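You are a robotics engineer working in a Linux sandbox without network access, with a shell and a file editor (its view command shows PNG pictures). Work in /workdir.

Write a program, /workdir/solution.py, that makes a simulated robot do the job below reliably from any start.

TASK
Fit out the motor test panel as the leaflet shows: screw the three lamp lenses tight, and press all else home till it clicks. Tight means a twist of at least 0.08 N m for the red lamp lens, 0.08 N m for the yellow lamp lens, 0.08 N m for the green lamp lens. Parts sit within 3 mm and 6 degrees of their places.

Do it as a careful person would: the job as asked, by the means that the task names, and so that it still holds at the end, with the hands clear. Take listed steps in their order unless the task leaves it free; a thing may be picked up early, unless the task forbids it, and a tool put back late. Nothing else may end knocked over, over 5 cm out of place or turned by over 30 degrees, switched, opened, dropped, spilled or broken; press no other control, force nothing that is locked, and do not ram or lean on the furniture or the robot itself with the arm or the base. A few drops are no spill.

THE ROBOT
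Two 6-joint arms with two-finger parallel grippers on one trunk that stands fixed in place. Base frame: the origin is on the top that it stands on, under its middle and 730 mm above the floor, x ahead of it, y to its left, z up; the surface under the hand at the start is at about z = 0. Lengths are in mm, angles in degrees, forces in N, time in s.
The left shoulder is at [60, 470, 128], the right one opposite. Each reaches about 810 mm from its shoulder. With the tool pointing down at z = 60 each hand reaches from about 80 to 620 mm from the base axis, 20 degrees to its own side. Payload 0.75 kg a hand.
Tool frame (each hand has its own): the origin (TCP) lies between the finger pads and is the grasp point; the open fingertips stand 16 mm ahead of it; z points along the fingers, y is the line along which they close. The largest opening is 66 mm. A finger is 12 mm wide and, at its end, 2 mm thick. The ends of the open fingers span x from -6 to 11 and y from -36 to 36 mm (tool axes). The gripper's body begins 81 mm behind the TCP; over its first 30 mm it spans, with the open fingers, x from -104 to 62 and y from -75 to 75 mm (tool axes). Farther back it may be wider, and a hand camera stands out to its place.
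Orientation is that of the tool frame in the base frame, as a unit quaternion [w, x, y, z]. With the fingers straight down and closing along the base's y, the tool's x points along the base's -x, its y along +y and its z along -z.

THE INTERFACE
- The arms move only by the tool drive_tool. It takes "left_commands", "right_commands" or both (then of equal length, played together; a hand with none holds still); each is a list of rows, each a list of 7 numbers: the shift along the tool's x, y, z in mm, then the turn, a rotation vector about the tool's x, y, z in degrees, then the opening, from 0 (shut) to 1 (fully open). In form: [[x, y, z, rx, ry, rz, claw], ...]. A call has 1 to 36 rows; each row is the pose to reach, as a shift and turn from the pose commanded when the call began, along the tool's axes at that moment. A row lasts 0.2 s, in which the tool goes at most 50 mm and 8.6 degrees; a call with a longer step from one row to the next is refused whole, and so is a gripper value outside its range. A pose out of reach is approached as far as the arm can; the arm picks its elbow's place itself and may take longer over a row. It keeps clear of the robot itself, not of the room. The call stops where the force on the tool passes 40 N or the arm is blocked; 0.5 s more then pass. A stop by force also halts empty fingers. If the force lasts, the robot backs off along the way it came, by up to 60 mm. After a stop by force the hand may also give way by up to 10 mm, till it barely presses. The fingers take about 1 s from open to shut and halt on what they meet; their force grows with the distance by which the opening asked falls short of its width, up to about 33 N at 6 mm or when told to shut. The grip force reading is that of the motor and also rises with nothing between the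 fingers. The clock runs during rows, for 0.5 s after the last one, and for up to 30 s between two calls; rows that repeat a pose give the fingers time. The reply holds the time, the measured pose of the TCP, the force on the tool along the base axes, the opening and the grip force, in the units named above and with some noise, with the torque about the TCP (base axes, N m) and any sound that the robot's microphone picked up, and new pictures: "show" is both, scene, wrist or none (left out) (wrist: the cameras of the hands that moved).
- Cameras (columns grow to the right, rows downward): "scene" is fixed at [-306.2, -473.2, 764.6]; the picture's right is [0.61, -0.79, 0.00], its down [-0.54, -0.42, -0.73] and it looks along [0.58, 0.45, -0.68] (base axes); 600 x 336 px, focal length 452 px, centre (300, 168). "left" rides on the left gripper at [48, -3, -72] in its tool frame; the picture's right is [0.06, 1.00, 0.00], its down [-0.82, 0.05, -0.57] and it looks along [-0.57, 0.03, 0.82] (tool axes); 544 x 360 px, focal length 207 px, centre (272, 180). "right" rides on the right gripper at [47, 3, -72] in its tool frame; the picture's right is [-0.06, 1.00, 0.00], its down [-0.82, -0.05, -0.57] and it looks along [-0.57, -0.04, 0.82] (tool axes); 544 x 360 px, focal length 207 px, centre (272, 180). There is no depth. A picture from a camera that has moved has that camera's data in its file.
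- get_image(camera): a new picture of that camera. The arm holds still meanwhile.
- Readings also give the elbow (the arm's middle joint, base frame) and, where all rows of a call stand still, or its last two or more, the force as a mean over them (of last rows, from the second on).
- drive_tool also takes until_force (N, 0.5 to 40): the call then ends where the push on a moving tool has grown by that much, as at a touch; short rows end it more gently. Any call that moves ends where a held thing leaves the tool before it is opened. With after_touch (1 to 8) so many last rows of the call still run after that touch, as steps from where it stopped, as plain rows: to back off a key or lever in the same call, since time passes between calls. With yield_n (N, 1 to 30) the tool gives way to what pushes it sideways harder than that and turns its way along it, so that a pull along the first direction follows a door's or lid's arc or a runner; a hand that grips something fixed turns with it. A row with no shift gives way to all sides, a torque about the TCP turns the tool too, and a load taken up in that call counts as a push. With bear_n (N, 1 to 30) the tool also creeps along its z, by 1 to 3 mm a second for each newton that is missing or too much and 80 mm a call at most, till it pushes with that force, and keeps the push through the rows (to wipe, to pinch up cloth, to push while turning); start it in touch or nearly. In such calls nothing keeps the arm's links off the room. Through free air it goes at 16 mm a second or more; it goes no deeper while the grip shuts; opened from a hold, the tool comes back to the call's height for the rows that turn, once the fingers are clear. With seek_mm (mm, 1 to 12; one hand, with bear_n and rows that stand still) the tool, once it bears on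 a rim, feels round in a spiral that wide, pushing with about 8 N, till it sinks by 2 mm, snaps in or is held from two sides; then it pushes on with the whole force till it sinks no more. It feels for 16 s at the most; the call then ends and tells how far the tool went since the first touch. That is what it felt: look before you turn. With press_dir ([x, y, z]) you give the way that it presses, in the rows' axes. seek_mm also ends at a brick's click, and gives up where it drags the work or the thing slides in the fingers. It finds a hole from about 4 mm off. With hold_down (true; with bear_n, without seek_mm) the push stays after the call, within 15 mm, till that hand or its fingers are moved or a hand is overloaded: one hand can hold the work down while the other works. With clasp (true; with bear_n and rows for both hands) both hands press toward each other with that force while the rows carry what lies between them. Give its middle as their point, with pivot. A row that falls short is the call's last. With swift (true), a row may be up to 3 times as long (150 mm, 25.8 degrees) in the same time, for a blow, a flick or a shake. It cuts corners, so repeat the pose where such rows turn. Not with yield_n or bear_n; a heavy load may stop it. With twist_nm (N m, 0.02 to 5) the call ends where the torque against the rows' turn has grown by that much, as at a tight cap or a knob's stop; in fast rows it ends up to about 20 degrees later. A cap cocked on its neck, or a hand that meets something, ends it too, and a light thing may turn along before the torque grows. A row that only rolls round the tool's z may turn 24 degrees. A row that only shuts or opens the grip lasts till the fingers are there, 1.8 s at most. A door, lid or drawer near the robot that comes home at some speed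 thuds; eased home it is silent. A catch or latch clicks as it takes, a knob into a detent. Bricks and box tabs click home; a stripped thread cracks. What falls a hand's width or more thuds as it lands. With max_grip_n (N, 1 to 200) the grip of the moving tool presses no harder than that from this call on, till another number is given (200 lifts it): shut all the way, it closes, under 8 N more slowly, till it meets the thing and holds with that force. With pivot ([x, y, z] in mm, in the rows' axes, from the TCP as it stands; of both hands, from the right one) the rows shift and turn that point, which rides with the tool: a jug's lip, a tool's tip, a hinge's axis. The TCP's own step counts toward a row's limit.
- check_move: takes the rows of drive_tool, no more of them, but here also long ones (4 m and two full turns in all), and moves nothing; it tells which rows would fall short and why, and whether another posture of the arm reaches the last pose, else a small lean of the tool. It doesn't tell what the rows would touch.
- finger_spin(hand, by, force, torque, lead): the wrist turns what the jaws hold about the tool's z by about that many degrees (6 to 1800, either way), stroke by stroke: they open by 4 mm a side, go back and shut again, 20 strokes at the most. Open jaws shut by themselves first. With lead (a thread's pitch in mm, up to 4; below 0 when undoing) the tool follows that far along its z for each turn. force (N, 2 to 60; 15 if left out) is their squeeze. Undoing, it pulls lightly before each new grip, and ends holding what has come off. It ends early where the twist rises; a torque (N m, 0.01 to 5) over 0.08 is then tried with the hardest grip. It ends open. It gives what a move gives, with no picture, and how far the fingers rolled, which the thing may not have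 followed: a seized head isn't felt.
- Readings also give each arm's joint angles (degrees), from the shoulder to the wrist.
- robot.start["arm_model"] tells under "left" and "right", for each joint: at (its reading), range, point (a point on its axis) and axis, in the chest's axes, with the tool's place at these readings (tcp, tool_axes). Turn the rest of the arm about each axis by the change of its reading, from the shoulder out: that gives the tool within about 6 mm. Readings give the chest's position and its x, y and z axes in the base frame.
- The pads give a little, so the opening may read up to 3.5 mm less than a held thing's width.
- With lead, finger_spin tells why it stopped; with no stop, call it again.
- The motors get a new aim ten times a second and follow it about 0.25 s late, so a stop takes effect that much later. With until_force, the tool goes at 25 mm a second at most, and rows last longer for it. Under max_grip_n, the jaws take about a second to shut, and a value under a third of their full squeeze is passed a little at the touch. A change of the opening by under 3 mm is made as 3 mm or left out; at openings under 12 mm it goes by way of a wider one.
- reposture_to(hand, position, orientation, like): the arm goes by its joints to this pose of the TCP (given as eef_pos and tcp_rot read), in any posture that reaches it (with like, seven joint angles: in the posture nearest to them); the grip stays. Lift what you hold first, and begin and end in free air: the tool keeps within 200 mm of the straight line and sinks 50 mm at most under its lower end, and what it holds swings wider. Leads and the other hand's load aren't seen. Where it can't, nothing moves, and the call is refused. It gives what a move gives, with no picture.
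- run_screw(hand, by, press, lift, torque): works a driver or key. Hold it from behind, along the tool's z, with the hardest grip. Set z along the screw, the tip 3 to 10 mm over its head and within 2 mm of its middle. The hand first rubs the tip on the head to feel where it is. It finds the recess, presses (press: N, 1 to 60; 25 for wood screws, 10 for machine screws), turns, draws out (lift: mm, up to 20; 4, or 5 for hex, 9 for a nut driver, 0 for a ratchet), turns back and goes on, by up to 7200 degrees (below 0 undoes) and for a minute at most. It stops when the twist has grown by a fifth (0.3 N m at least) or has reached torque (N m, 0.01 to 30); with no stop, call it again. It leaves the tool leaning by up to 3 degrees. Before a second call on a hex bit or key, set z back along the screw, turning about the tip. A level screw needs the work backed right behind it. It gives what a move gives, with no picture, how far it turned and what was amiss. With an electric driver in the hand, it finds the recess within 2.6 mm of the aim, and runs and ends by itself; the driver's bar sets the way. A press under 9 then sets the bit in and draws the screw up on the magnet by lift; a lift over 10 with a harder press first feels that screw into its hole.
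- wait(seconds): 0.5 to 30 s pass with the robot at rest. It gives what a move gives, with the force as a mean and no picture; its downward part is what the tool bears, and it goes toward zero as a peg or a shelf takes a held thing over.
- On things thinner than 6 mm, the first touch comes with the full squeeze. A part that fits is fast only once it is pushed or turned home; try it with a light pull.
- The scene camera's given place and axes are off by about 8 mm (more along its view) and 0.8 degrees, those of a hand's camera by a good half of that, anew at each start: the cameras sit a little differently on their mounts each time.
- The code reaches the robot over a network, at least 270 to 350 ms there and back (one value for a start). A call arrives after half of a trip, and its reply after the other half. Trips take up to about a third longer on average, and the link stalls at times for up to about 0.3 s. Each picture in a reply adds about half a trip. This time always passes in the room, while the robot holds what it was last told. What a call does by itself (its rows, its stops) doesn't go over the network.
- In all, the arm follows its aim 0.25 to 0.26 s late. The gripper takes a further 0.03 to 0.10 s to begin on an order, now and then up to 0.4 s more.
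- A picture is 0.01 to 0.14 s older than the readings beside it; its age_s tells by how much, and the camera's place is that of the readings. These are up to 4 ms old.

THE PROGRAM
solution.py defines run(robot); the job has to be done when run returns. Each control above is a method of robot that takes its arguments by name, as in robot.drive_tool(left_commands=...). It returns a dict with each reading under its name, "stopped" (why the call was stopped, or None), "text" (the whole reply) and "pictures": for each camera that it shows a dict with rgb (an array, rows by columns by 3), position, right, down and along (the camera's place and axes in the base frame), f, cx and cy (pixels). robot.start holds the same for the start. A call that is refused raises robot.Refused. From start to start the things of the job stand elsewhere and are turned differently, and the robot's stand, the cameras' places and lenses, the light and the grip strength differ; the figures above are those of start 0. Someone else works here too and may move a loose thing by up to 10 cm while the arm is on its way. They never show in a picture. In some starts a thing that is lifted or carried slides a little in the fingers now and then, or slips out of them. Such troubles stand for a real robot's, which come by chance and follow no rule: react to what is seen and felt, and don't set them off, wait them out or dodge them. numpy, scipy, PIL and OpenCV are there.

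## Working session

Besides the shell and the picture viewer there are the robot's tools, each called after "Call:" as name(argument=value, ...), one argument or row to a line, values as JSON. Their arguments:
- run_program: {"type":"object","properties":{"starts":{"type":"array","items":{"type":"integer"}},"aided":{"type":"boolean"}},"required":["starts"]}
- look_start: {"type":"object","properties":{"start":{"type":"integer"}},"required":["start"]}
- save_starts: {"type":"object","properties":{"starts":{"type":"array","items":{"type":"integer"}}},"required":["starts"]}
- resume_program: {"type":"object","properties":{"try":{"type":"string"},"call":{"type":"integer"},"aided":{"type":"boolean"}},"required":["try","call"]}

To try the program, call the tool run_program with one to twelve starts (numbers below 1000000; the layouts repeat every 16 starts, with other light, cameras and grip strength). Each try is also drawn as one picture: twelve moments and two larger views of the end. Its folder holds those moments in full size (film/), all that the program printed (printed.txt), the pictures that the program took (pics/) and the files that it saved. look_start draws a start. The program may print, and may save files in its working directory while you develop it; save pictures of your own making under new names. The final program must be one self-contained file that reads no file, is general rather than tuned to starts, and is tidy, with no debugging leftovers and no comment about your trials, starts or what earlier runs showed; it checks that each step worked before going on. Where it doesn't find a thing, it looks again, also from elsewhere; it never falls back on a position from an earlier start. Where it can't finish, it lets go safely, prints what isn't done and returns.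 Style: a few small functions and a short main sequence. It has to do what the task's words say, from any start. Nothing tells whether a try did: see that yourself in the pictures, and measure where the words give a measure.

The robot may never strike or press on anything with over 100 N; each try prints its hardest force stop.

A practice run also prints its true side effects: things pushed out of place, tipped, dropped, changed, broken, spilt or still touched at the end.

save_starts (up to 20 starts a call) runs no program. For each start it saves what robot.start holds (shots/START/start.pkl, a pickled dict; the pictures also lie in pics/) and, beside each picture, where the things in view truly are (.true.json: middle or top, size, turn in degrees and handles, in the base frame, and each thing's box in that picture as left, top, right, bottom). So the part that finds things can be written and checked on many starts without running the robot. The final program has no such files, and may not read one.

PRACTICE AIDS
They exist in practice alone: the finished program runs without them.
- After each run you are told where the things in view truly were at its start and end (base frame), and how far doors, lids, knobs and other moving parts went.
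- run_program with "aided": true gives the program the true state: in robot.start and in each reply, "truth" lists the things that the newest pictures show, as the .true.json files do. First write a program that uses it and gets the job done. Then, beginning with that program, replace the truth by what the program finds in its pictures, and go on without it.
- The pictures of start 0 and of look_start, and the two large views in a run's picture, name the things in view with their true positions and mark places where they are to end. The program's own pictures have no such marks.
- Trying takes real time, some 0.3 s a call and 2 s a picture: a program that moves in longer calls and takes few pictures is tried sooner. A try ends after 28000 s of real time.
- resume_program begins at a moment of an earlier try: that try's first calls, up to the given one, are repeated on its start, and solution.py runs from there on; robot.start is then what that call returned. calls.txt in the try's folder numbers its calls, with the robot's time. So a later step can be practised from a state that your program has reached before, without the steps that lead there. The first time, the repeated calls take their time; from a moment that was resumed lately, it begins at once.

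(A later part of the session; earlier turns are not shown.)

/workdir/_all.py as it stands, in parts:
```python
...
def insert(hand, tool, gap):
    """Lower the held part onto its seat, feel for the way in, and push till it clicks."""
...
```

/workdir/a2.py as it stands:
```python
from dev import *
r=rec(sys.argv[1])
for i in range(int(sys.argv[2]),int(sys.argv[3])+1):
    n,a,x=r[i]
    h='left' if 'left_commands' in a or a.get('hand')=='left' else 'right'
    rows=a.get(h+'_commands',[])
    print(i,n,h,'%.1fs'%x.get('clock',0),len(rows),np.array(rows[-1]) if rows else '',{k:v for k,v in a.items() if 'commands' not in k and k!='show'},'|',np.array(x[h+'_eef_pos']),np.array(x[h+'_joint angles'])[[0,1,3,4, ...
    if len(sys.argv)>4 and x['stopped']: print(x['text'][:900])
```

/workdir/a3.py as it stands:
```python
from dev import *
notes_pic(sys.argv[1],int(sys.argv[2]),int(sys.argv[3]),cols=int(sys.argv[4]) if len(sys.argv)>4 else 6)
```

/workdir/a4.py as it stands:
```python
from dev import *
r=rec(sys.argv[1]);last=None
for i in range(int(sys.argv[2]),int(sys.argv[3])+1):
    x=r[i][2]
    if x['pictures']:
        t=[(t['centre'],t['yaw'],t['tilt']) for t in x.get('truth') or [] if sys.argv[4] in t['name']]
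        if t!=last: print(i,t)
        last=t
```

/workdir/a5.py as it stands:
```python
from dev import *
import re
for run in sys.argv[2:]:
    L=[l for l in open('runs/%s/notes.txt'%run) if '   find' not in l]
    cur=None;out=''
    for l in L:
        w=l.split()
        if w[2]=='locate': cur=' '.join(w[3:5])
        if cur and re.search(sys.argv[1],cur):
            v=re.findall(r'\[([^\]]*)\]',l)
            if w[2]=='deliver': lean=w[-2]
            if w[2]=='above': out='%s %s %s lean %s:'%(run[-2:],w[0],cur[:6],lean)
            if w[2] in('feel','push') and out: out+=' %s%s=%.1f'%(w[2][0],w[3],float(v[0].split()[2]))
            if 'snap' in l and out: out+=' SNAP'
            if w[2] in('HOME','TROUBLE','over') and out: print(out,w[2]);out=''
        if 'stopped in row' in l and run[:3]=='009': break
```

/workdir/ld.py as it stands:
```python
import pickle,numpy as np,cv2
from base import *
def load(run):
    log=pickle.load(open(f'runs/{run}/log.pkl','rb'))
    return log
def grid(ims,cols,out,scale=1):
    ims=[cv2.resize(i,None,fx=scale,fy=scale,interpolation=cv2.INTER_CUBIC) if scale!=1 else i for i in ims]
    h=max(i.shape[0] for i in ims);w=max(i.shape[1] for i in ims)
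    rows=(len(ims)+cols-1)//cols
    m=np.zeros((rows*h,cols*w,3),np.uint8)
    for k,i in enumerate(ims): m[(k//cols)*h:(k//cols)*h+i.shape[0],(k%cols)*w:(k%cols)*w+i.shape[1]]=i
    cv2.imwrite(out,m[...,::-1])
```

```bash
cd /workdir; grep -E "^(5[0-9]|21[0-4]|24[7-9]|25[01]|13[89]|14[012]) " runs/009_start35/notes.txt | grep -E "^(5|13|14)" | cut -c1-170; grep -E "^(20[5-9]|21[0-4]|24[3-9]|25[01]) " runs/009_start39/notes.txt | cut -c1-170; python3 - <<'E'
import sys; sys.path.insert(0,'/workdir')
from dev import *
fs=[]
for run,lo,hi in (('009_start35',51,56),('009_start32',52,56),('009_start39',209,213),('009_start39',246,250),('009_start35',137,141),('009_start32',197,202)):
    fs+=[f for f in sorted(glob.glob('/workdir/runs/%s/n/*.jpg'%run)) if lo<=int(os.path.basename(f)[:4])<=hi][-3:]
grid([cv2.imread(f)[...,::-1] for f in fs],6,'v/a.png')
E
```

```text
50 177s last look 0.84 130 [-0.19 -0.29 0.32]
53 183s at grip [-1. 0.43 1.34 -0.02 0.1 -0.01] [-5.9 2.4 0.3]
54 184s shut 28.40 30.20 [-0.66 0.31 1.53 -0.06 0.05 -0. ] [-6.5 1. -0.8]
55 187s in hand 0.74 0.74 94 0.74 94 [-1.59 -0.01 4.12 -0.91 2.52 0.4 ] [-1.65 -0.03 4.3 -0.88 2.44 0.58]
55 187s deliver 0.55 True [388.17 46.37 71.66] 42.67 46.20
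56 193s in hand 0.64 0.55 94 0.60 92 [-0.1 -0.2 0.31 -0.23 -0. -0.16] [-0.44 -0.09 1.17 0.23 0.54 -0.13]
56 193s panel 0.75 215 [0.47 -0.1 -0.31]
57 196s above [0.04 0.31 12.89 0.28 0.09 0.12] [-0.8 4.6 -3.3]
59 200s feel 0 [1.03 0.75 6.24 -0.13 -0.07 0.29] [3.4 -6. 5.4]
138 396s at grip [0.54 -0.23 0.22 -0.15 -0.16 -0.12] [-0.8 0.8 0.3]
139 398s shut 12.80 13.50 [0.24 -0.34 0.32 0.01 -0.19 -0.02] [-1.9 2. 0.5]
140 400s in hand 0.56 0.55 109 0.56 108 [0.75 0.17 -1.99 -0.18 1.43 -1.01] [0.75 0.17 -1.99 -0.18 1.43 -1.01]
140 400s deliver 0.33 True [327.84 77.06 58.73] 7.86 29.50
141 406s in hand 0.51 0.47 108 0.52 107 [-0.02 -0.06 0.09 -0.02 -0.18 -0.12] [-0.59 -0.29 1.07 -0.06 -0.71 0.71]
141 406s panel 0.97 337 [-0.16 0.02 0.17]
142 408s above [-0.46 -0.51 12.78 -0.03 0.05 -0.1 ] [-1.5 0.5 -2.2]
206 545s locate link plug 0.86 161 [413.28 -326.3 16.29] 91.17 [-0.52 0.2 0.39]
206 545s take 2.61 right [402.46 -315.79 29.72] 41.17 31.50 47.50
207 550s last look 0.95 72 [-0.69 1.05 -0.01]
209 554s at grip [-1.19 -0.1 -0.55 0.04 0.1 0.06] [-2.6 -3.2 -2.6]
210 556s shut 31.00 31.50 [-1.03 0.12 -0.37 0.06 0.07 0.05] [-1.3 -0.8 -0.6]
211 558s in hand 0.99 0.98 39 0.97 42 [-1.46 0.04 1.21 0.3 2.97 -0.29] [-1.35 -0.07 0.49 -0.15 3.72 -0.54]
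211 558s deliver 0.70 True [326.32 -55.34 65.87] 48.02 47.50
212 564s in hand 0.95 0.94 38 0.94 42 [0.08 0.2 0.39 0.42 -0.64 -0.06] [0.51 0.09 -1.17 0.2 0.49 -0.09]
212 564s panel 0.93 342 [-0.4 -0.04 0.02]
214 568s above [0.49 -0.49 12.77 -0.16 0.1 -0.26] [-0.7 -0.7 -0.8]
243 636s locate link plug 0.88 133 [346.42 -255.07 15.74] 91.68 [0.33 0.21 -0.35]
243 636s take 3.91 right [345.28 -241.11 29.85] 36.68 31.50 38.50
245 645s last look 0.89 71 [-0.24 0.38 0.29]
247 649s at grip [-0.44 -0.3 0.46 -0.08 -0.26 -0.34] [-5.3 -6.9 -1.3]
248 651s shut 31.00 31.50 [-0.24 -0.11 0.43 -0.02 -0.19 -0.15] [0.9 0.3 -0.2]
249 653s in hand 0.97 0.96 41 0.92 45 [-1. 0.11 0.27 0.36 3.58 -0.37] [-1.01 0.04 -0.39 0.33 4.75 -0.1 ]
249 653s deliver 0.68 True [325.61 -125.82 63.09] 51.00 47.50
250 658s in hand 0.91 0.86 40 0.94 44 [0.06 0.07 0.17 0.28 -0.29 -0.01] [0.77 -0.08 0.21 -0.07 -2.09 -0.31]
250 658s panel 0.88 238 [-0.38 0.2 -0.39]
251 661s above [0.52 0.21 13.15 0.11 -0.23 -0.01] [-0.9 0.1 0.7]
```

View /workdir/v/a.png

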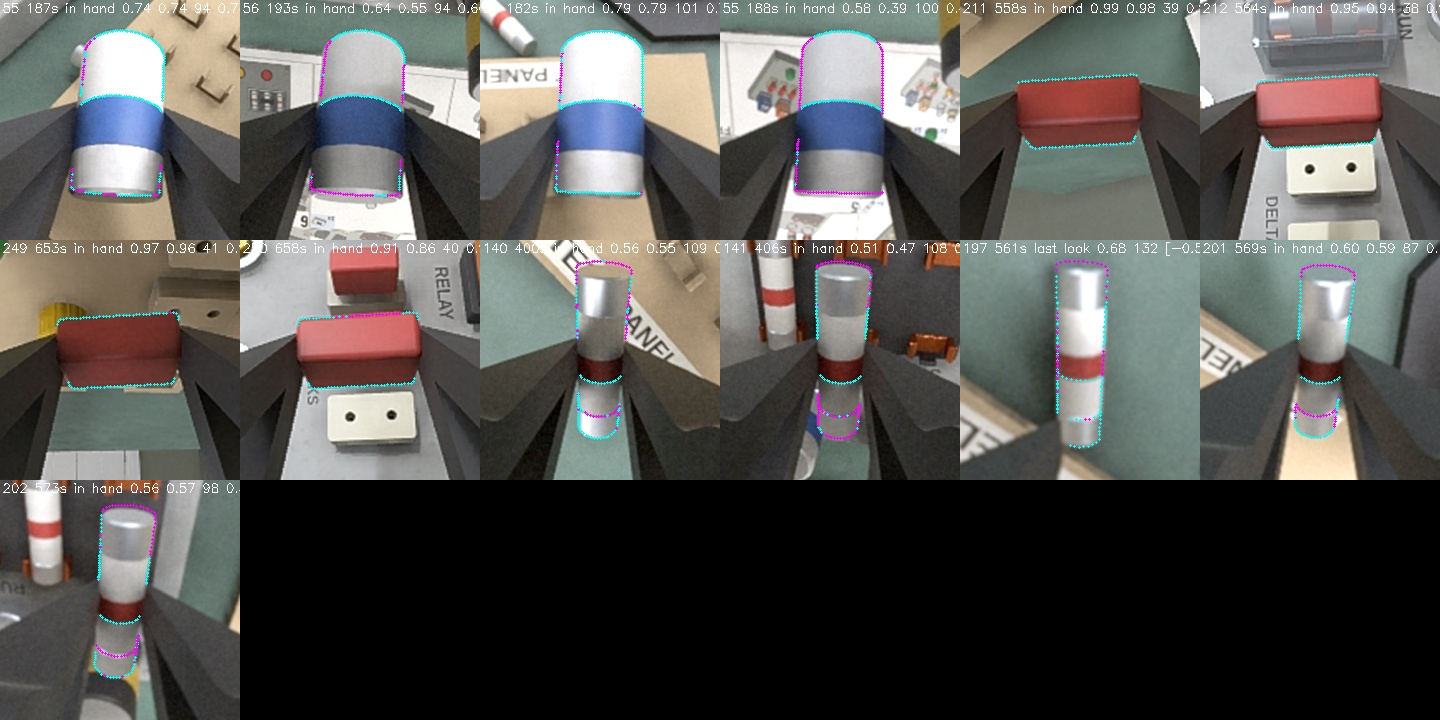

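```bash
cd /workdir; S='s/; the commanded pose is now the measured one//'; awk '$1>=279 && $1<=322' runs/009_start36/notes.txt | grep -v "   find" | sed "$S" | cut -c1-170; echo; awk '$1>=519 && $1<=571' runs/009_start34/notes.txt | grep -v "   find" | sed "$S"| cut -c1-170; echo;  awk '$1>=270 && $1<=311' runs/009_start39/notes.txt | grep -v "   find" | sed "$S"| cut -c1-170; python3 a2.py 009_start36 286 320 | cut -c1-250
```

```text
282 755s above [0.38 0.1 9.89 0.03 -0.18 -0.07] [3.9 13.6 0.6]
284 759s feel 0 [-0.44 -0.19 5.44 -0.04 -0.08 0.1 ] [-1.4 -6.8 2.7]
289 774s over seat 0.96 58 [-0.21 -1.16 3.73] 4.45
295 792s stroke None -154.89 [0.01 -0.64 -1.34] [2.1 -5.5 5.7] 0.00 -0.05 25.60
303 817s stroke None -154.90 [0.01 -0.29 -2.2 ] [3.1 -4.1 4.3] 0.03 -0.04 25.60
311 839s stroke None -154.11 [-0.35 -0.33 -3.2 ] [0.5 -1.9 1. ] 0.08 -0.83 26.40
319 861s stroke None -154.00 [9.45 -5.82 -2.09] [11.9 -15.6 2.2] 0.19 -0.94 1.60
320 862s > drive_tool stopped in row 1 (left hand): the held thing left the tool

519 1409s in hand 0.87 0.86 51 0.84 53 [-0.21 -0.03 -0.04 0.27 -2.1 -0.18] [2.67 -0.05 -1.36 0.58 -11.41 -0.11]
519 1409s deliver 0.08 True [209.48 126.02 61.01] 17.49 43.00
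520 1413s in hand 0.84 0.83 49 0.84 50 [0.43 0.02 -0.05 -0.01 -1.57 -0.25] [0.11 0.02 0.05 -0.04 -0.16 -0.29]
520 1413s panel 0.71 110 [0.02 0.25 0.53]
522 1417s above [0.26 -0.45 8.88 -0.24 0.13 0.05] [-3.1 -13.2 -5. ]
524 1421s feel 0 [-0.3 -0.56 5.41 0.22 -0.1 0.18] [4.7 22.2 10.9]
529 1436s over seat 0.94 56 [-0.5 -1. 4.8] 2.59
536 1454s stroke None -154.58 [0.35 -0.58 -1.42] [2.6 -7.2 1.9] 0.01 -0.36 26.20
544 1474s stroke None -154.57 [0.14 -0.12 -2.61] [-0.3 -3. 2.8] 0.00 -0.37 25.20
552 1494s stroke None -154.48 [-0.24 -0.09 -3.83] [-1. 1.7 3. ] 0.00 -0.46 26.40
561 1517s stroke None -154.29 [10.35 -7.7 0.63] [12.2 -11.1 0.4] 0.01 -0.65 0.00
562 1519s > drive_tool stopped in row 1 (left hand): the held thing left the tool
570 1537s > drive_tool stopped in row 10 (left hand): the torque grew by the amount asked
570 1537s stroke stopped in row 10 (left hand): the torque grew by the amount asked 58.53 [-22.22 -0.03 7.48] [0.3 -0.9 0.2] 0.03 0.00 0.00

273 710s above [0.76 0.55 10.21 0.15 -0.17 -0.2 ] [5.9 13.6 2.7]
275 714s feel 0 [-0.14 -0.04 6.36 0.1 0.03 0.2 ] [-7.2 -17.5 -4. ]
280 728s over seat 0.89 61 [-0.57 -0.9 3.47] 4.31
287 746s stroke None -154.37 [-0.04 -0.16 -0.24] [-1.6 3.6 1.2] -0.01 -0.49 25.90
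295 766s stroke None -154.41 [0.24 -0.26 -0.58] [1.4 1.7 2.4] 0.05 -0.46 26.30
303 786s stroke None -154.29 [-0.14 0.23 -1.07] [0.5 2.6 0.7] -0.01 -0.58 25.20
311 808s > drive_tool stopped in row 11 (left hand): the torque grew by the amount asked
311 808s stroke stopped in row 11 (left hand): the torque grew by the amount asked -98.89 [14.07 3.98 -1.71] [-0.7 4. -0.5] -0.06 0.00 17.60
286 drive_tool right 762.7s 2 [0.   0.   0.   0.   0.   0.   0.65] {'max_grip_n': 200} | [255.2 129.7  62.8] [71.9 45.8 53.3  0.  58.  -7.9] F [-1.4 -5.7 -2.2] T [ 0.25 -0.12  0.02] g 42.8 0.0  
287 drive_tool right 764.8s 6 [-21.46  -3.26 -51.04   0.2   -0.1    0.47   0.65] {} | [255.8 127.7 117.9] [71.9 44.  46.  -0.3 67.  -7.2] F [ -5.5 -14.3  -6.5] T [ 0.24 -0.14 -0.04] g 42.8 0.1  
288 drive_tool right 770.0s 22 [ 462.1  -136.99 -343.61   17.45   24.62   73.71    0.65] {} | [ 271.5 -448.2  260.9] [  9.4 -27.7 110.2  -3.7  97.1   5.6] F [-1.4  0.7 -2.5] T [-0.02 -0.29 -0.02] g 42.8 0.0  
289 drive_tool left 774.2s 16 [  31.32 -312.8   148.46   -0.08    3.25  -94.61    0.65] {} | [252.7 117.1 111.9] [ 61.1  10.1  99.6   0.6  67.9 155.5] F [-1.3  0.7 -2. ] T [ 0.04 -0.04  0.  ] g 42.8 0.1  
290 drive_tool left 776.3s 5 [-1.54 -0.1  29.99  0.04 -0.02 -0.1   0.65] {} | [253.4 116.6  83.9] [ 60.9  12.1 102.6   0.8  62.7 154.9] F [ 2.3 -5.4  1.8] T [0.2  0.01 0.02] g 42.8 0.1  
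291 drive_tool left 778.4s 6 [-1.29 -0.09 24.99  0.04 -0.02 -0.08  0.65] {} | [254.3 118.1  57.6] [ 60.8  14.4 104.8   0.7  58.5 155.2] F [-1.5  3.1 -1.7] T [ 0.16  0.05 -0.04] g 42.8 0.0  
292 drive_tool left 780.8s 2 [0. 0. 0. 0. 0. 0. 0.] {'max_grip_n': 12} | [254.2 117.2  57.7] [ 60.9  14.4 104.8   0.7  58.3 155.3] F [-1.2  0.3 -0.2] T [ 0.11 -0.06  0.  ] g 26.0 9.8  
293 drive_tool left 782.7s 5 [-4.26  1.82  8.6  -0.58 -1.28 -0.01  0.  ] {} | [254.1 117.6  57.4] [ 60.9  14.4 104.8   0.7  58.4 155.2] F [ 2.2 -5.   9.4] T [ 0.28  0.13 -0.04] g 26.0 9.4  
294 drive_tool left 786.7s 15 [  0.     0.     0.    -0.     0.   160.34   0.  ] {'twist_nm': 0.15} | [253.8 117.9  56.8] [ 60.8  14.4 105.    0.9  58.3  -5.1] F [-1.3 -0.7  4.6] T [-0.06 -0.04  0.06] g 26.0 9.3  
295 drive_tool left 792.1s 14 [  0.     0.     0.     0.     0.   149.66   0.  ] {'twist_nm': 0.15} | [254.2 117.2  56.1] [  60.8   14.5  105.     0.8   58.  -154.9] F [ 2.1 -5.5  5.7] T [0.15 0.01 0.  ] g 25.6 9.7  
296 drive_tool left 793.7s 4 [ 3.93  1.96 -7.38 -0.61  1.27 -0.1   0.  ] {} | [254.2 117.2  56.2] [  60.8   14.5  104.9    0.8   58.  -154.9] F [-1.4  2.3  0.4] T [-0.29 -0.25 -0.02] g 25.6 9.7  
297 drive_tool left 795.4s 2 [0.   0.   0.   0.   0.   0.   0.65] {'max_grip_n': 200} | [254.2 117.7  56.3] [  60.8   14.5  104.9    0.7   58.2 -154.7] F [ 0.7 -2.1  0.2] T [ 0.28  0.1  -0.01] g 43.6 0.1  
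298 drive_tool left 797.7s 7 [   0.      0.      0.      0.     -0.   -155.      0.65] {} | [254.3 117.5  56.4] [ 60.8  14.5 104.9   0.7  58.2  -0.6] F [ 0.5 -1.9 -0.5] T [ 0.01 -0.06  0.02] g 43.6 0.0  
299 drive_tool left 799.9s 7 [   0.      0.      0.      0.      0.   -155.      0.65] {} | [254.5 117.7  56.5] [ 60.8  14.5 104.9   0.7  58.2 154.2] F [-1.4  0.5 -2. ] T [-0.06 -0.03  0.01] g 43.6 0.2  
300 drive_tool left 802.4s 2 [0. 0. 0. 0. 0. 0. 0.] {'max_grip_n': 12} | [253.9 117.5  56.6] [ 60.8  14.5 104.9   1.   58.3 155.1] F [ 0.1 -1.5  0. ] T [0.11 0.18 0.02] g 26.0 9.4  
301 drive_tool left 804.3s 5 [-4.27  1.83  8.32 -0.58 -1.28  0.1   0.  ] {} | [253.9 117.5  56.5] [ 60.7  14.5 104.9   1.   58.2 155. ] F [-0.7 -2.7  7.9] T [0.23 0.03 0.01] g 26.0 9.5  
302 drive_tool left 811.0s 15 [  0.     0.     0.     0.     0.   160.34   0.  ] {'twist_nm': 0.15} | [253.9 117.9  55.5] [ 60.8  14.6 105.    0.8  58.2  -5.3] F [-1.3  1.6  4.5] T [-0.12 -0.14  0.  ] g 25.8 9.3  
303 drive_tool left 817.2s 14 [  0.     0.     0.    -0.    -0.   149.66   0.  ] {'twist_nm': 0.15} | [254.2 117.6  55.2] [  60.8   14.6  105.     0.8   58.  -154.9] F [ 3.1 -4.1  4.3] T [0.11 0.06 0.03] g 25.6 9.3  
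304 drive_tool left 819.1s 5 [ 3.96  1.98 -7.57 -0.61  1.27 -0.1   0.  ] {} | [254.2 117.6  55.3] [  60.8   14.6  105.     0.7   58.  -154.9] F [ 0.5 -0.8 -0.9] T [ 0.13 -0.03 -0.01] g 25.6 9.5  
305 drive_tool left 820.5s 2 [0.   0.   0.   0.   0.   0.   0.65] {'max_grip_n': 200} | [254.2 117.5  55.4] [  60.8   14.6  105.     0.8   58.  -154.9] F [-0.6 -0.9 -1. ] T [ 0.05  0.   -0.03] g 42.8 0.0  
306 drive_tool left 822.8s 7 [   0.      0.      0.      0.     -0.   -155.      0.65] {} | [254.6 117.6  55.6] [ 60.8  14.6 105.    0.7  58.   -0.5] F [ 2.1 -3.4 -0.9] T [-0.02  0.05  0.05] g 42.8 0.1  
307 drive_tool left 825.1s 7 [   0.      0.      0.      0.      0.   -155.      0.65] {} | [253.9 117.4  55.8] [ 60.8  14.6 105.    0.9  58.  154.1] F [ 0.7 -1.2 -1. ] T [ 0.18  0.04 -0.03] g 42.8 0.1  
308 drive_tool left 827.6s 2 [0. 0. 0. 0. 0. 0. 0.] {'max_grip_n': 12} | [253.9 117.4  55.8] [ 60.8  14.6 105.    0.9  58.  155. ] F [ 0.6 -2.6  0.8] T [0.27 0.1  0.02] g 26.4 9.3  
309 drive_tool left 829.5s 5 [-4.29  1.83  8.35 -0.58 -1.28  0.1   0.  ] {} | [253.8 117.4  55.7] [ 60.8  14.6 105.    0.9  58.  155. ] F [ 1.4 -6.7  9.3] T [0.35 0.17 0.02] g 26.4 9.2  
310 drive_tool left 834.9s 15 [  0.     0.     0.     0.     0.   160.34   0.  ] {'twist_nm': 0.15} | [253.8 118.   55. ] [ 60.8  14.6 105.1   0.8  58.   -5. ] F [-2.3  1.9  2.9] T [-0.04 -0.11  0.01] g 26.4 9.4  
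311 drive_tool left 838.7s 14 [  0.     0.     0.    -0.    -0.   149.66   0.  ] {'twist_nm': 0.15} | [253.8 117.6  54.3] [  60.8   14.7  105.2    0.8   57.7 -154.1] F [ 0.5 -1.9  1. ] T [-0.07  0.05  0.08] g 26.4 9.4  
312 drive_tool left 840.5s 5 [ 3.97  1.98 -7.46 -0.62  1.26 -0.89  0.  ] {} | [253.9 117.6  54.3] [  60.8   14.7  105.1    0.8   57.7 -154.2] F [ 0.3 -2.1 -0.9] T [ 0.25  0.03 -0.05] g 26.4 9.3  
313 drive_tool left 842.0s 2 [0.   0.   0.   0.   0.   0.   0.65] {'max_grip_n': 200} | [253.8 117.5  54.4] [  60.8   14.7  105.2    0.8   57.7 -154.3] F [ 1.8 -1.2  0.1] T [ 0.27  0.09 -0.03] g 43.2 0.0  
314 drive_tool left 844.3s 7 [   0.      0.      0.     -0.     -0.   -155.      0.65] {} | [254.6 117.8  54.4] [ 60.8  14.7 105.1   0.6  57.8   0.6] F [-1.   1.5 -1.7] T [-0.16 -0.02 -0.01] g 43.2 0.1  
315 drive_tool left 846.6s 7 [   0.      0.      0.      0.     -0.   -155.      0.65] {} | [254.1 118.   54.7] [ 60.8  14.7 105.1   0.8  58.  154.9] F [-1.4 -0.2 -0.9] T [ 0.1   0.07 -0.01] g 43.2 0.0  
316 drive_tool left 849.0s 2 [0. 0. 0. 0. 0. 0. 0.] {'max_grip_n': 12} | [254.  117.5  55. ] [ 60.8  14.6 105.1   0.8  57.9 156. ] F [ 1.4 -1.1  0.1] T [ 0.19  0.09 -0.02] g 25.2 9.9  
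317 drive_tool left 851.0s 5 [-4.32  1.78  8.07 -0.57 -1.28  0.89  0.  ] {} | [254.  117.5  54.9] [ 60.8  14.7 105.1   0.9  57.8 154.9] F [-0.7 -0.6  5.8] T [-0.03 -0.06  0.02] g 25.2 9.7  
318 drive_tool left 856.4s 15 [  0.     0.     0.    -0.    -0.   160.34   0.  ] {'twist_nm': 0.15} | [253.7 117.7  54. ] [ 60.8  14.7 105.2   0.9  57.9  -4.3] F [-2.3  2.8  1.9] T [-0.35 -0.12  0.2 ] g 25.2 9.5  
319 drive_tool left 861.3s 14 [  0.     0.     0.    -0.     0.   149.66   0.  ] {'twist_nm': 0.15} | [263.7 112.2  55.7] [  60.2   14.9  104.6    0.4   55.8 -154. ] F [ 11.9 -15.6   2.2] T [0.09 0.16 0.19] g 1.6 8.9  
320 drive_tool left 862.5s 5 [ 4.    2.04 -9.29 -0.62  1.26 -1.    0.  ] {} | [263.5 111.9  56.2] [  60.2   14.9  104.6    0.4   55.9 -154.7] F [-0.7  1.3 -1. ] T [0.12 0.04 0.01] g 0.0 24.9 stopped in row 1 (left hand): the held thing left  
```

```bash
cd /workdir; S='s/; the commanded pose is now the measured one//'; awk '$1>=191 && $1<=226' runs/009_start34/notes.txt | grep -v "   find" | sed "$S" | cut -c1-220;  python3 a2.py 009_start34 192 216 | cut -c1-200 | grep -v " wait "; grep -h "out of reach" runs/009_start3*/notes.txt | grep -v TROUBLE | sed 's/.*(row [0-9]*: //; s/; short.*//' | sort | uniq -c
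```

```text
191 542s HOME fuse
193 552s locate fuse 0.59 270 [190.7 395.92 8.02] 89.66 [0.06 -0.49 0.81]
193 552s take 5.65 left [187.02 379.01 16.21] 39.66 13.50 20.50
194 558s > drive_tool left hand out of reach, approached as far as the arm can: row 18 (row 18: the arm would meet the robot's body; short by 24.0 mm and 0.0 degrees)
194 558s TROUBLE the left hand was stopped: a pose is out of reach
199 575s locate fuse 0.70 139 [485.58 -15.9 7.13] 90.08 [-0.64 6.53 -1.09]
199 575s take inf left [485.27 -12.4 -3.37] 179.92 13.50 13.50
199 575s TROUBLE there is no way to grip the fuse
204 586s locate fuse 0.71 295 [190.97 395.95 6.79] 90.29 [0.27 0.03 -1.23]
204 586s take 6.10 left [187.32 379.02 14.98] 39.71 13.50 20.50
205 590s > drive_tool left hand out of reach, approached as far as the arm can: row 11 (row 11: the arm would meet the robot's body; short by 24.0 mm and 0.0 degrees)
205 590s TROUBLE the left hand was stopped: a pose is out of reach
209 599s locate fuse 0.68 129 [485.38 -14.58 5.89] 89.65 [-0.2 1.32 -1.24]
209 599s take inf left [485.67 -18.01 -3.67] 179.65 13.50 13.50
209 599s TROUBLE there is no way to grip the fuse
214 613s locate fuse 0.67 280 [190.82 396. 6.84] 89.96 [-0.16 0.05 0.04]
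214 613s take 6.10 left [187.13 379.03 14.92] 40.04 13.50 20.50
215 616s > drive_tool left hand out of reach, approached as far as the arm can: row 4 (row 4: the arm would meet the robot's body; short by 5.0 mm and 3.0 degrees)
215 616s TROUBLE the left hand was stopped: a pose is out of reach
221 629s locate fuse 0.66 133 [485.23 -15.11 6.45] 89.90 [-0.15 -0.52 -0.41]
221 629s take inf left [485.53 -18.58 -3.76] 179.90 13.50 13.50
221 629s TROUBLE there is no way to grip the fuse
225 640s locate fuse 0.63 277 [191.04 396.17 7.15] 89.89 [0.23 0.17 0.32]
225 640s take 6.03 left [187.38 379.19 15.21] 40.11 13.50 20.50
226 644s > drive_tool left hand out of reach, approached as far as the arm can: row 11 (row 11: the arm would meet the robot's body; short by 23.0 mm and 0.0 degrees)
226 644s TROUBLE the left hand was stopped: a pose is out of reach
192 drive_tool left 547.6s 16 [ 33.2  320.3   30.65   0.06   0.96 -89.63   1.  ] {} | [246.5 403.9  92.2] [ 18.9 -24.8 141.2   0.7  63.4 108.6] F [ 0.3 -1.3 -2.3] T [-0.13 -0.22  0.03] g 65.8 0.1  
193 drive_tool left 552.3s 18 [67.66 44.85  0.36 -0.1   0.69 90.    1.  ] {} | [200.4 338.7  91.5] [ 42.5 -25.8 142.1   0.6  63.7  42.2] F [ 3.4 -4.5  1.7] T [0.18 0.26 0.04] g 65.8 0.0  
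194 drive_tool left 558.1s 21 [ 17.25  38.62  22.42 -34.89  28.85  97.72   0.31] {} | [184.3 376.4  93.3] [ 65.4 -10.7 138.9 -21.9  85.4 -28.3] F [ 0.2 -1.3  5.2] T [0.25 0.12 0.11] g 20.6 0.1  
197 drive_tool right 566.6s 16 [-229.85  352.71  141.49   -1.23   -1.52   29.94    1.  ] {} | [468.2 -81.8  92.9] [43.9 50.  36.6 -1.  94.5 69.8] F [-11.7 -11.5  -5.8] T [ 0.27 -0.18 -0.01] g 66.0 0.2
198 drive_tool right 572.0s 22 [  -5.71    0.15    9.79   -0.11    1.31 -159.37    1.  ] {} | [474.3 -83.8  90.9] [ 43.5  51.5  34.2  -1.5  95.7 -89.9] F [-1.  -1.9  1.5] T [-0.01  0.12  0.  ] g 66.0 
199 drive_tool right 575.0s 10 [ -0.81  -0.41  -9.83   0.9    0.33 -50.59   1.  ] {} | [474.9 -84.9  91.7] [  43.4   51.8   33.4   -1.4   96.3 -140.8] F [ -9.4 -10.2  -5.2] T [ 0.19 -0.17  0.05] g 66.
202 reposture_to left 581.4s 0  {'hand': 'left', 'position': [185.00098848527742, 376.0658388629676, 94.05555552820144], 'orientation': [-0.20973358691403443, 0.7330270497820138, 0.592848289259657, 0.
203 drive_tool left 583.7s 7 [-10.93  64.38  -1.02   5.33 -21.99 -11.04   1.  ] {} | [244.5 354.1  84.7] [ 43.5 -11.1 133.  -13.1  71.  -41. ] F [ 0.8 -2.7  0.5] T [0.21 0.12 0.01] g 66.0 0.0  
204 drive_tool left 586.4s 8 [-21.4  -84.95  -6.64   9.68   0.07 -28.45   1.  ] {} | [159.6 332.3  84. ] [ 55.2 -15.6 137.6  -1.   75.9  -4.3] F [ 0.8 -4.2 -1.7] T [ 0.15  0.02 -0.04] g 66.0 0.0  
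205 drive_tool left 590.5s 14 [ 19.44  43.77  22.94 -20.35  20.89  37.16   0.31] {} | [185.1 375.4  91.6] [ 65.5 -10.1 138.8 -22.1  85.2 -27.9] F [1.5 0.2 5.8] T [0.29 0.12 0.15] g 20.4 0.0  
208 drive_tool right 596.7s 4 [-0.17 -6.59  0.76  0.02  0.01  0.04  1.  ] {} | [472.5 -76.7  89.6] [  44.1   53.9   29.9   -1.3   97.9 -140.2] F [10.5 11.3  2.6] T [-0.06  0.2   0.01] g 66.0 0.0  
209 drive_tool right 599.3s 8 [-40.77 -87.87   5.21   3.74  18.17 -29.83   1.  ] {} | [426.    6.1  79.6] [  55.3   43.9   52.3   -9.1   69.1 -157. ] F [-0.6 -1.  -2.2] T [ 0.18 -0.12  0.05] g 66.0 0.
212 reposture_to left 605.9s 0  {'hand': 'left', 'position': [186.02582377489523, 374.69265724841216, 92.78249918645844], 'orientation': [-0.20977960386947206, 0.7326282209235442, 0.5923341833521397, 
213 drive_tool left 609.4s 13 [ 37.34  52.16  27.8   13.83 -38.24 -40.8    1.  ] {} | [244.2 409.8  90.2] [ 17.7 -25.4 142.1   0.4  63.1 -42.6] F [-1.8  0.8 -3.4] T [-0.11 -0.28  0.02] g 66.0 0.1  
214 drive_tool left 612.9s 12 [-53.51 -62.96   9.11  -8.63  15.83  59.6    1.  ] {} | [218.9 332.3  83.5] [ 55.7 -16.  137.9 -16.9  66.7 -56.2] F [-1.4  1.  -1.7] T [-0.16 -0.15 -0.08] g 66.0 0.0  
215 drive_tool left 615.9s 7 [ 15.89 -50.87  20.68   8.97  21.96 -15.58   0.31] {} | [186.9 371.   67.9] [ 64.9  -7.2 140.6 -21.8  78.6 -28.4] F [0.9 0.8 3. ] T [-0.35  0.01 -0.09] g 20.2 0.1  
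      8 joint 5 at its end (1 is at the shoulder)
      1 the arm is stretched
     27 the arm would meet the robot's body
```

```bash
cd /workdir; grep "find" runs/009_start34/notes.txt | head -24 | cut -c1-120; python3 a4.py 009_start34 0 3 cartridge;  python3 a3.py 009_start34 193 209
```

```text
30 92s find red lamp lens 0.97 65 [273.38 -156.89 21.02] 1.68
30 92s find link plug 0.84 135 [146.53 -207.7 7.5 ] 87.79
30 92s find link plug 0.82 127 [298.02 -379.01 8.5 ] 80.42
30 92s find link plug 0.75 141 [215.65 -183.87 14.47] 85.43
30 92s find fuse 0.69 276 [392.07 303.35 15.92] 90.72
30 92s find fuse 0.67 131 [486.21 -22.43 7.42] 93.51
30 92s find fuse 0.67 191 [190.64 396.41 7.2 ] 89.79
30 92s find fuse 0.64 261 [224.72 422.87 15.85] 89.89
30 92s find orange relay 0.80 339 [425.16 -319.45 23.04] 90.13
30 92s find orange relay 0.39 60 [340.74 881.6 24.61] 92.06
30 92s find orange relay 0.37 88 [321.96 849.55 21.16] 87.08
30 92s find orange relay 0.37 74 [397.52 852.2 21.9 ] 84.73
30 92s find orange relay 0.34 92 [298.37 822.28 31.24] 2.38
30 92s find orange relay 0.26 262 [413.91 -268.75 25.57] 93.77
30 92s find yellow lamp lens 0.94 109 [419.07 -254.9 13.61] 2.05
30 92s find black capacitor 0.71 310 [333.4 239.59 26.47] 90.03
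30 92s find green lamp lens 0.88 83 [209.15 -375. 12.42] 3.23
30 92s find white capacitor 0.84 224 [445.22 447.98 19.82] 101.97
30 92s find blue timer 0.84 227 [132.7 -312.95 18.09] 89.19
30 92s find fuse cover 0.75 272 [328.08 426.88 30.51] 1.64
30 92s find fuse cover 0.41 90 [315.1 820.23 27.32] 13.72
30 92s find fuse cover 0.36 314 [163.72 -243.69 17.63] 8.00
30 92s find fuse cover 0.32 132 [235.09 -95.19 24.33] 1.48
30 92s find fuse cover 0.26 213 [332.89 201.52 24.01] 6.32
0 [([191.0, 395.0, 7.0], -12.0, 0), ([225.0, 421.0, 16.0], 5.0, 0), ([391.0, 301.0, 16.0], 11.0, 0)]
```

View /workdir/v/a.png

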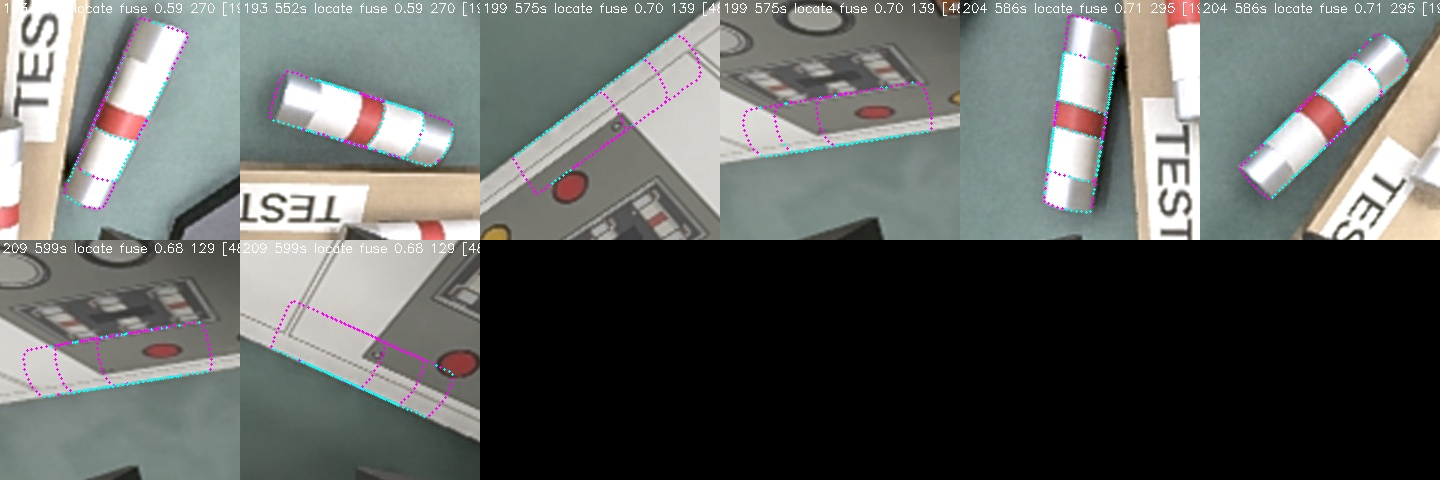

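```bash
cd /workdir; python3 a2.py 009_start37 111 116 | cut -c1-230;  python3 a2.py 009_start33 177 183 | cut -c1-230; python3 a2.py 009_start38 229 233 | cut -c1-230; python3 a5.py "." 009_start3{2,3,4,5,6,7,8,9} | grep -v "fuse 0" | cut -c1-150
```

```text
111 drive_tool right 319.8s 4 [ 8.32  1.89  3.98 -0.42  0.82  0.24  0.  ] {} | [345.5  61.7  69.7] [ 52.2  33.5  87.   65.8  33.3 -89.9] F [ 8.1 13.3 20. ] T [0.16 0.01 0.48] g 33.0 32.6  
112 drive_tool right 321.6s 5 [11.88  2.27  6.31 -0.47  1.    0.29  0.  ] {} | [345.4  61.7  69.5] [ 52.3  33.5  87.2  66.3  33.1 -90.1] F [ 7.5 12.2 24. ] T [0.43 0.28 0.33] g 33.0 32.9  
113 drive_tool right 323.1s 4 [ 9.79  2.43  4.5  -0.52  1.03  0.29  0.  ] {} | [345.5  61.7  69.2] [ 52.3  33.5  87.2  66.5  32.9 -90.6] F [-1.3 -0.6 -0.3] T [-0.17 -0.04  0.  ] g 33.0 32.6 stopped in row 4 (right hand): the force
114 drive_tool right 324.9s 5 [-16.85  -2.38  -8.83   0.49  -1.39  -0.88   0.  ] {} | [345.6  61.8  69.2] [ 52.3  33.5  87.1  65.9  32.9 -90.2] F [-1.5  0.2 -8.6] T [ 0.09 -0.15 -0.34] g 33.0 33.2  
115 drive_tool right 326.3s 2 [0.   0.   0.   0.   0.   0.   0.76] {'max_grip_n': 200} | [345.2  62.1  70.2] [ 52.3  33.5  87.   65.9  33.2 -90.2] F [-2.3 -1.7 -6.6] T [ 0.06 -0.15 -0.21] g 50.0 0.0  
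116 drive_tool right 328.3s 6 [-43.22  -1.8  -35.16   0.42   0.12   0.04   0.76] {} | [346.6  61.9 138.8] [ 52.3  27.5  83.5  55.5  36.9 -77.4] F [-0.5 -1.1 -2.7] T [-0.02 -0.11 -0.09] g 50.0 0.0  
177 drive_tool left 477.0s 4 [ 0.83 -0.87  4.46  0.25  0.47  0.03  0.  ] {} | [282.9  69.6  64.7] [ 62.7  27.5  82.6  -4.2  74.2 -22.3] F [ 4.6 -7.4 26.5] T [ 0.31  0.63 -0.08] g 49.9 28.9  
178 drive_tool left 478.6s 4 [ 0.83 -0.87  4.5   0.25  0.47  0.03  0.  ] {} | [282.9  69.6  64.7] [ 62.7  27.4  82.8  -4.2  74.  -22.4] F [  6.3 -10.2  29.5] T [ 0.33  0.77 -0.08] g 49.9 28.7  
179 drive_tool left 480.2s 4 [ 1.06 -1.08  5.54  0.32  0.59  0.04  0.  ] {} | [282.9  69.6  64.7] [ 62.7  27.3  82.8  -4.2  73.9 -22.4] F [ 3.7 -3.4 31.3] T [ 0.2   0.79 -0.1 ] g 49.9 29.2  
180 drive_tool left 481.6s 4 [ 1.07 -1.08  5.51  0.32  0.59  0.04  0.  ] {} | [283.   69.7  64.7] [ 62.7  27.3  82.9  -4.2  73.9 -22.4] F [-3.8  6.7 -2.8] T [-0.31 -0.11 -0.04] g 49.9 29.1 stopped in row 3 (left hand): the force o
181 drive_tool left 483.5s 5 [ -2.21   1.4  -12.56  -0.61  -1.09  -0.33   0.  ] {} | [282.9  69.4  67.5] [ 62.7  27.3  82.4  -4.4  74.6 -22.2] F [-2.8  7.  -6.2] T [-0.23 -0.15 -0.06] g 49.9 28.9  
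182 drive_tool left 484.9s 2 [0. 0. 0. 0. 0. 0. 1.] {'max_grip_n': 200} | [283.1  68.6  68.4] [ 62.7  27.3  82.2  -4.4  74.6 -22.2] F [-1.9  4.6 -6.2] T [-0.1  -0.14 -0.04] g 65.9 0.1  
183 drive_tool left 487.1s 6 [  5.82   3.05 -58.46  -0.27  -0.29  -0.33   1.  ] {} | [284.2  66.2 132.6] [ 62.8  23.6  75.5  -4.3  83.6 -22.5] F [ 1.6 -3.7 -0.8] T [-0.06  0.03 -0.02] g 65.9 0.0  
229 drive_tool right 620.4s 4 [ 1.3   0.75  6.27 -0.31  0.69 -0.01  0.27] {} | [279.   41.7  73.2] [ 67.4  45.6  48.7  -1.4  85.4 -23.2] F [-0.1 -0.6 19.6] T [ 0.43 -0.31  0.05] g 18.6 0.5  
230 drive_tool right 622.1s 4 [ 1.63  0.93  7.75 -0.39  0.86 -0.02  0.27] {} | [278.9  41.6  73.1] [ 67.4  45.6  48.7  -1.5  85.4 -23.3] F [ 4.  11.3 28.9] T [-0.16 -0.09 -0.01] g 18.2 0.4  
231 drive_tool right 623.7s 4 [ 1.62  0.93  7.82 -0.39  0.86 -0.02  0.27] {} | [278.7  41.7  73.4] [ 67.4  45.6  48.7  -1.6  85.4 -23.2] F [ -5.3 -12.3  -2.6] T [ 0.37 -0.15 -0.03] g 18.2 0.1 stopped in row 4 (right hand): the for
232 drive_tool right 625.8s 6 [ -2.93  -3.21 -17.59   0.17  -1.41   0.4    0.27] {} | [280.6  46.   90.4] [ 67.3  45.6  45.4  -1.2  87.6 -23.2] F [ -7.9 -18.4  -6.7] T [ 0.3  -0.23  0.06] g 18.2 0.1  
233 drive_tool right 627.9s 6 [ -3.    -1.26 -72.05   0.67  -1.56   0.14   0.27] {} | [280.9  47.2 157. ] [ 67.3  46.9  30.2  -1.2 100.  -23.3] F [-1.3 -3.7 -3. ] T [ 0.23 -0.09  0.01] g 18.2 0.0  
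32 40 black  lean 45.81: f0=6.1 p10=3.6 SNAP p14=-0.5 HOME
32 57 white  lean 47.06: f0=6.0 p10=1.6 p14=-0.9 SNAP p18=-1.8 HOME
32 93 orange lean 45.16: f0=9.2 f1.50=7.3 f3=6.0 p10=5.8 p14=5.3 p18=5.0 p22=2.1 p27=2.1 p32=2.1 over
32 144 blue t lean 45.02: f0=8.5 f1.50=7.0 f3=5.9 p10=5.0 p14=5.0 p18=4.7 SNAP p22=0.9 HOME
33 44 black  lean 39.84: f0=7.7 f1.50=6.3 f3=4.3 p10=4.0 p14=2.2 SNAP p18=0.1 HOME
33 84 white  lean 0.29: f0=1.2 SNAP p10=-0.2 HOME
33 101 orange lean 48.20: f0=7.7 f1.50=6.0 p10=5.7 p14=5.0 p18=4.4 SNAP p22=0.8 HOME
33 129 blue t lean 40.32: f0=6.9 f1.50=5.9 p10=5.7 p14=4.9 p18=4.0 p22=3.7 SNAP p27=0.4 HOME
34 42 black  lean 50.98: f0=5.4 p10=3.9 SNAP p14=-0.5 HOME
34 59 white  lean 54.27: f0=0.9 p10=0.3 SNAP p14=-0.8 HOME
34 77 orange lean 57.06: f0=9.1 f1.50=8.7 f3=8.6 f4.50=8.8 TROUBLE
34 87 orange lean 57.33: f0=8.9 f1.50=8.4 f3=8.2 f4.50=8.1 TROUBLE
34 99 orange lean 60.74: f0=8.6 f1.50=8.5 f3=8.3 f4.50=7.8 TROUBLE
34 130 orange lean 55.15: f0=7.3 f1.50=5.3 p10=4.3 SNAP p14=1.4 HOME
34 163 blue t lean 44.07: f0=6.4 p10=5.6 p14=4.5 SNAP p18=0.9 HOME
34 446 fuse c lean 0.30: f0=1.0 SNAP p10=-0.4 HOME
34 469 link p lean 42.91: f0=2.6 p10=2.2 p14=2.1 p18=1.9 SNAP p22=0.8 HOME
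34 487 link p lean 48.43: f0=3.5 p10=1.3 p14=1.0 SNAP p18=0.4 HOME
34 504 link p lean 54.79: f0=6.2 p10=1.8 p14=1.4 SNAP p18=0.5 HOME
34 522 red la lean 17.49: f0=5.4 over
35 39 black  lean 55.59: f0=5.6 p10=4.4 p14=3.3 SNAP p18=-0.8 HOME
35 57 white  lean 42.67: f0=6.2 f1.50=3.1 p10=0.6 p14=-1.6 SNAP p18=-2.8 HOME
35 81 orange lean 55.09: f0=7.8 f1.50=6.2 p10=4.9 p14=4.4 SNAP p18=0.7 HOME
35 100 blue t lean 42.44: f0=6.6 f1.50=5.4 p10=5.0 p14=4.6 p18=1.1 SNAP p22=0.4 HOME
35 180 fuse c lean 0.14: f0=0.4 p10=0.0 SNAP p14=-1.0 HOME
35 200 link p lean 46.03: f0=4.5 p10=3.7 p14=1.4 p18=0.2 SNAP p22=-0.8 HOME
35 220 link p lean 54.27: f0=3.4 p10=1.4 SNAP p14=0.2 HOME
35 252 link p lean 51.49: f0=2.2 p10=1.3 SNAP p14=-0.0 HOME
35 269 red la lean 18.08: f0=4.8 over
36 40 black  lean 55.88: f0=6.2 p10=4.9 SNAP p14=0.2 HOME
36 57 white  lean 40.50: f0=5.5 p10=2.6 p14=0.8 SNAP p18=-0.4 HOME
36 94 orange lean 45.68: f0=6.9 f1.50=5.6 p10=5.5 p14=4.7 p18=4.0 SNAP p22=0.8 HOME
36 116 blue t lean 46.25: f0=7.9 f1.50=6.7 f3=5.7 p10=5.3 p14=4.8 p18=4.4 SNAP p22=0.7 HOME
36 206 fuse c lean 1.09: f0=-0.2 p10=-0.8 SNAP p14=-1.5 HOME
36 224 link p lean 44.51: f0=2.9 p10=1.7 p14=1.6 p18=1.5 p22=1.4 SNAP p27=0.6 HOME
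36 244 link p lean 55.23: f0=4.4 p10=2.0 p14=1.4 SNAP p18=0.3 HOME
36 263 link p lean 55.02: f0=6.3 p10=2.0 SNAP p14=0.8 HOME
36 282 red la lean 21.36: f0=5.4 over
37 55 black  lean 44.79: f0=7.1 f1.50=5.9 p10=5.6 p14=4.9 p18=4.0 SNAP p22=0.9 HOME
37 84 white  lean 36.56: f0=8.1 f1.50=5.4 p10=4.5 p14=1.9 p18=0.8 SNAP p22=-0.2 HOME
38 40 black  lean 54.25: f0=5.5 p10=4.3 SNAP p14=-0.5 HOME
39 40 black  lean 44.26: f0=7.1 f1.50=5.7 p10=5.3 p14=5.0 SNAP p18=0.8 HOME
39 58 white  lean 53.85: f0=0.5 p10=0.2 SNAP p14=-0.8 HOME
39 90 orange lean 45.48: f0=7.4 f1.50=6.4 p10=5.8 p14=4.7 SNAP p18=0.2 HOME
39 111 blue t lean 1.05: f0=6.9 f1.50=5.2 p10=2.6 SNAP p14=0.2 HOME
39 196 fuse c lean 0.65: f0=0.6 p10=-0.3 SNAP p14=-1.3 HOME
39 214 link p lean 48.02: f0=5.0 p10=4.3 p14=4.1 SNAP p18=3.3 HOME
39 232 link p lean 53.82: f0=4.6 p10=3.3 p14=2.2 p18=1.6 SNAP p22=0.3 HOME
39 251 link p lean 51.00: f0=8.1 f1.50=4.4 p10=4.1 SNAP p14=3.2 HOME
39 273 red la lean 2.09: f0=6.4 over
```

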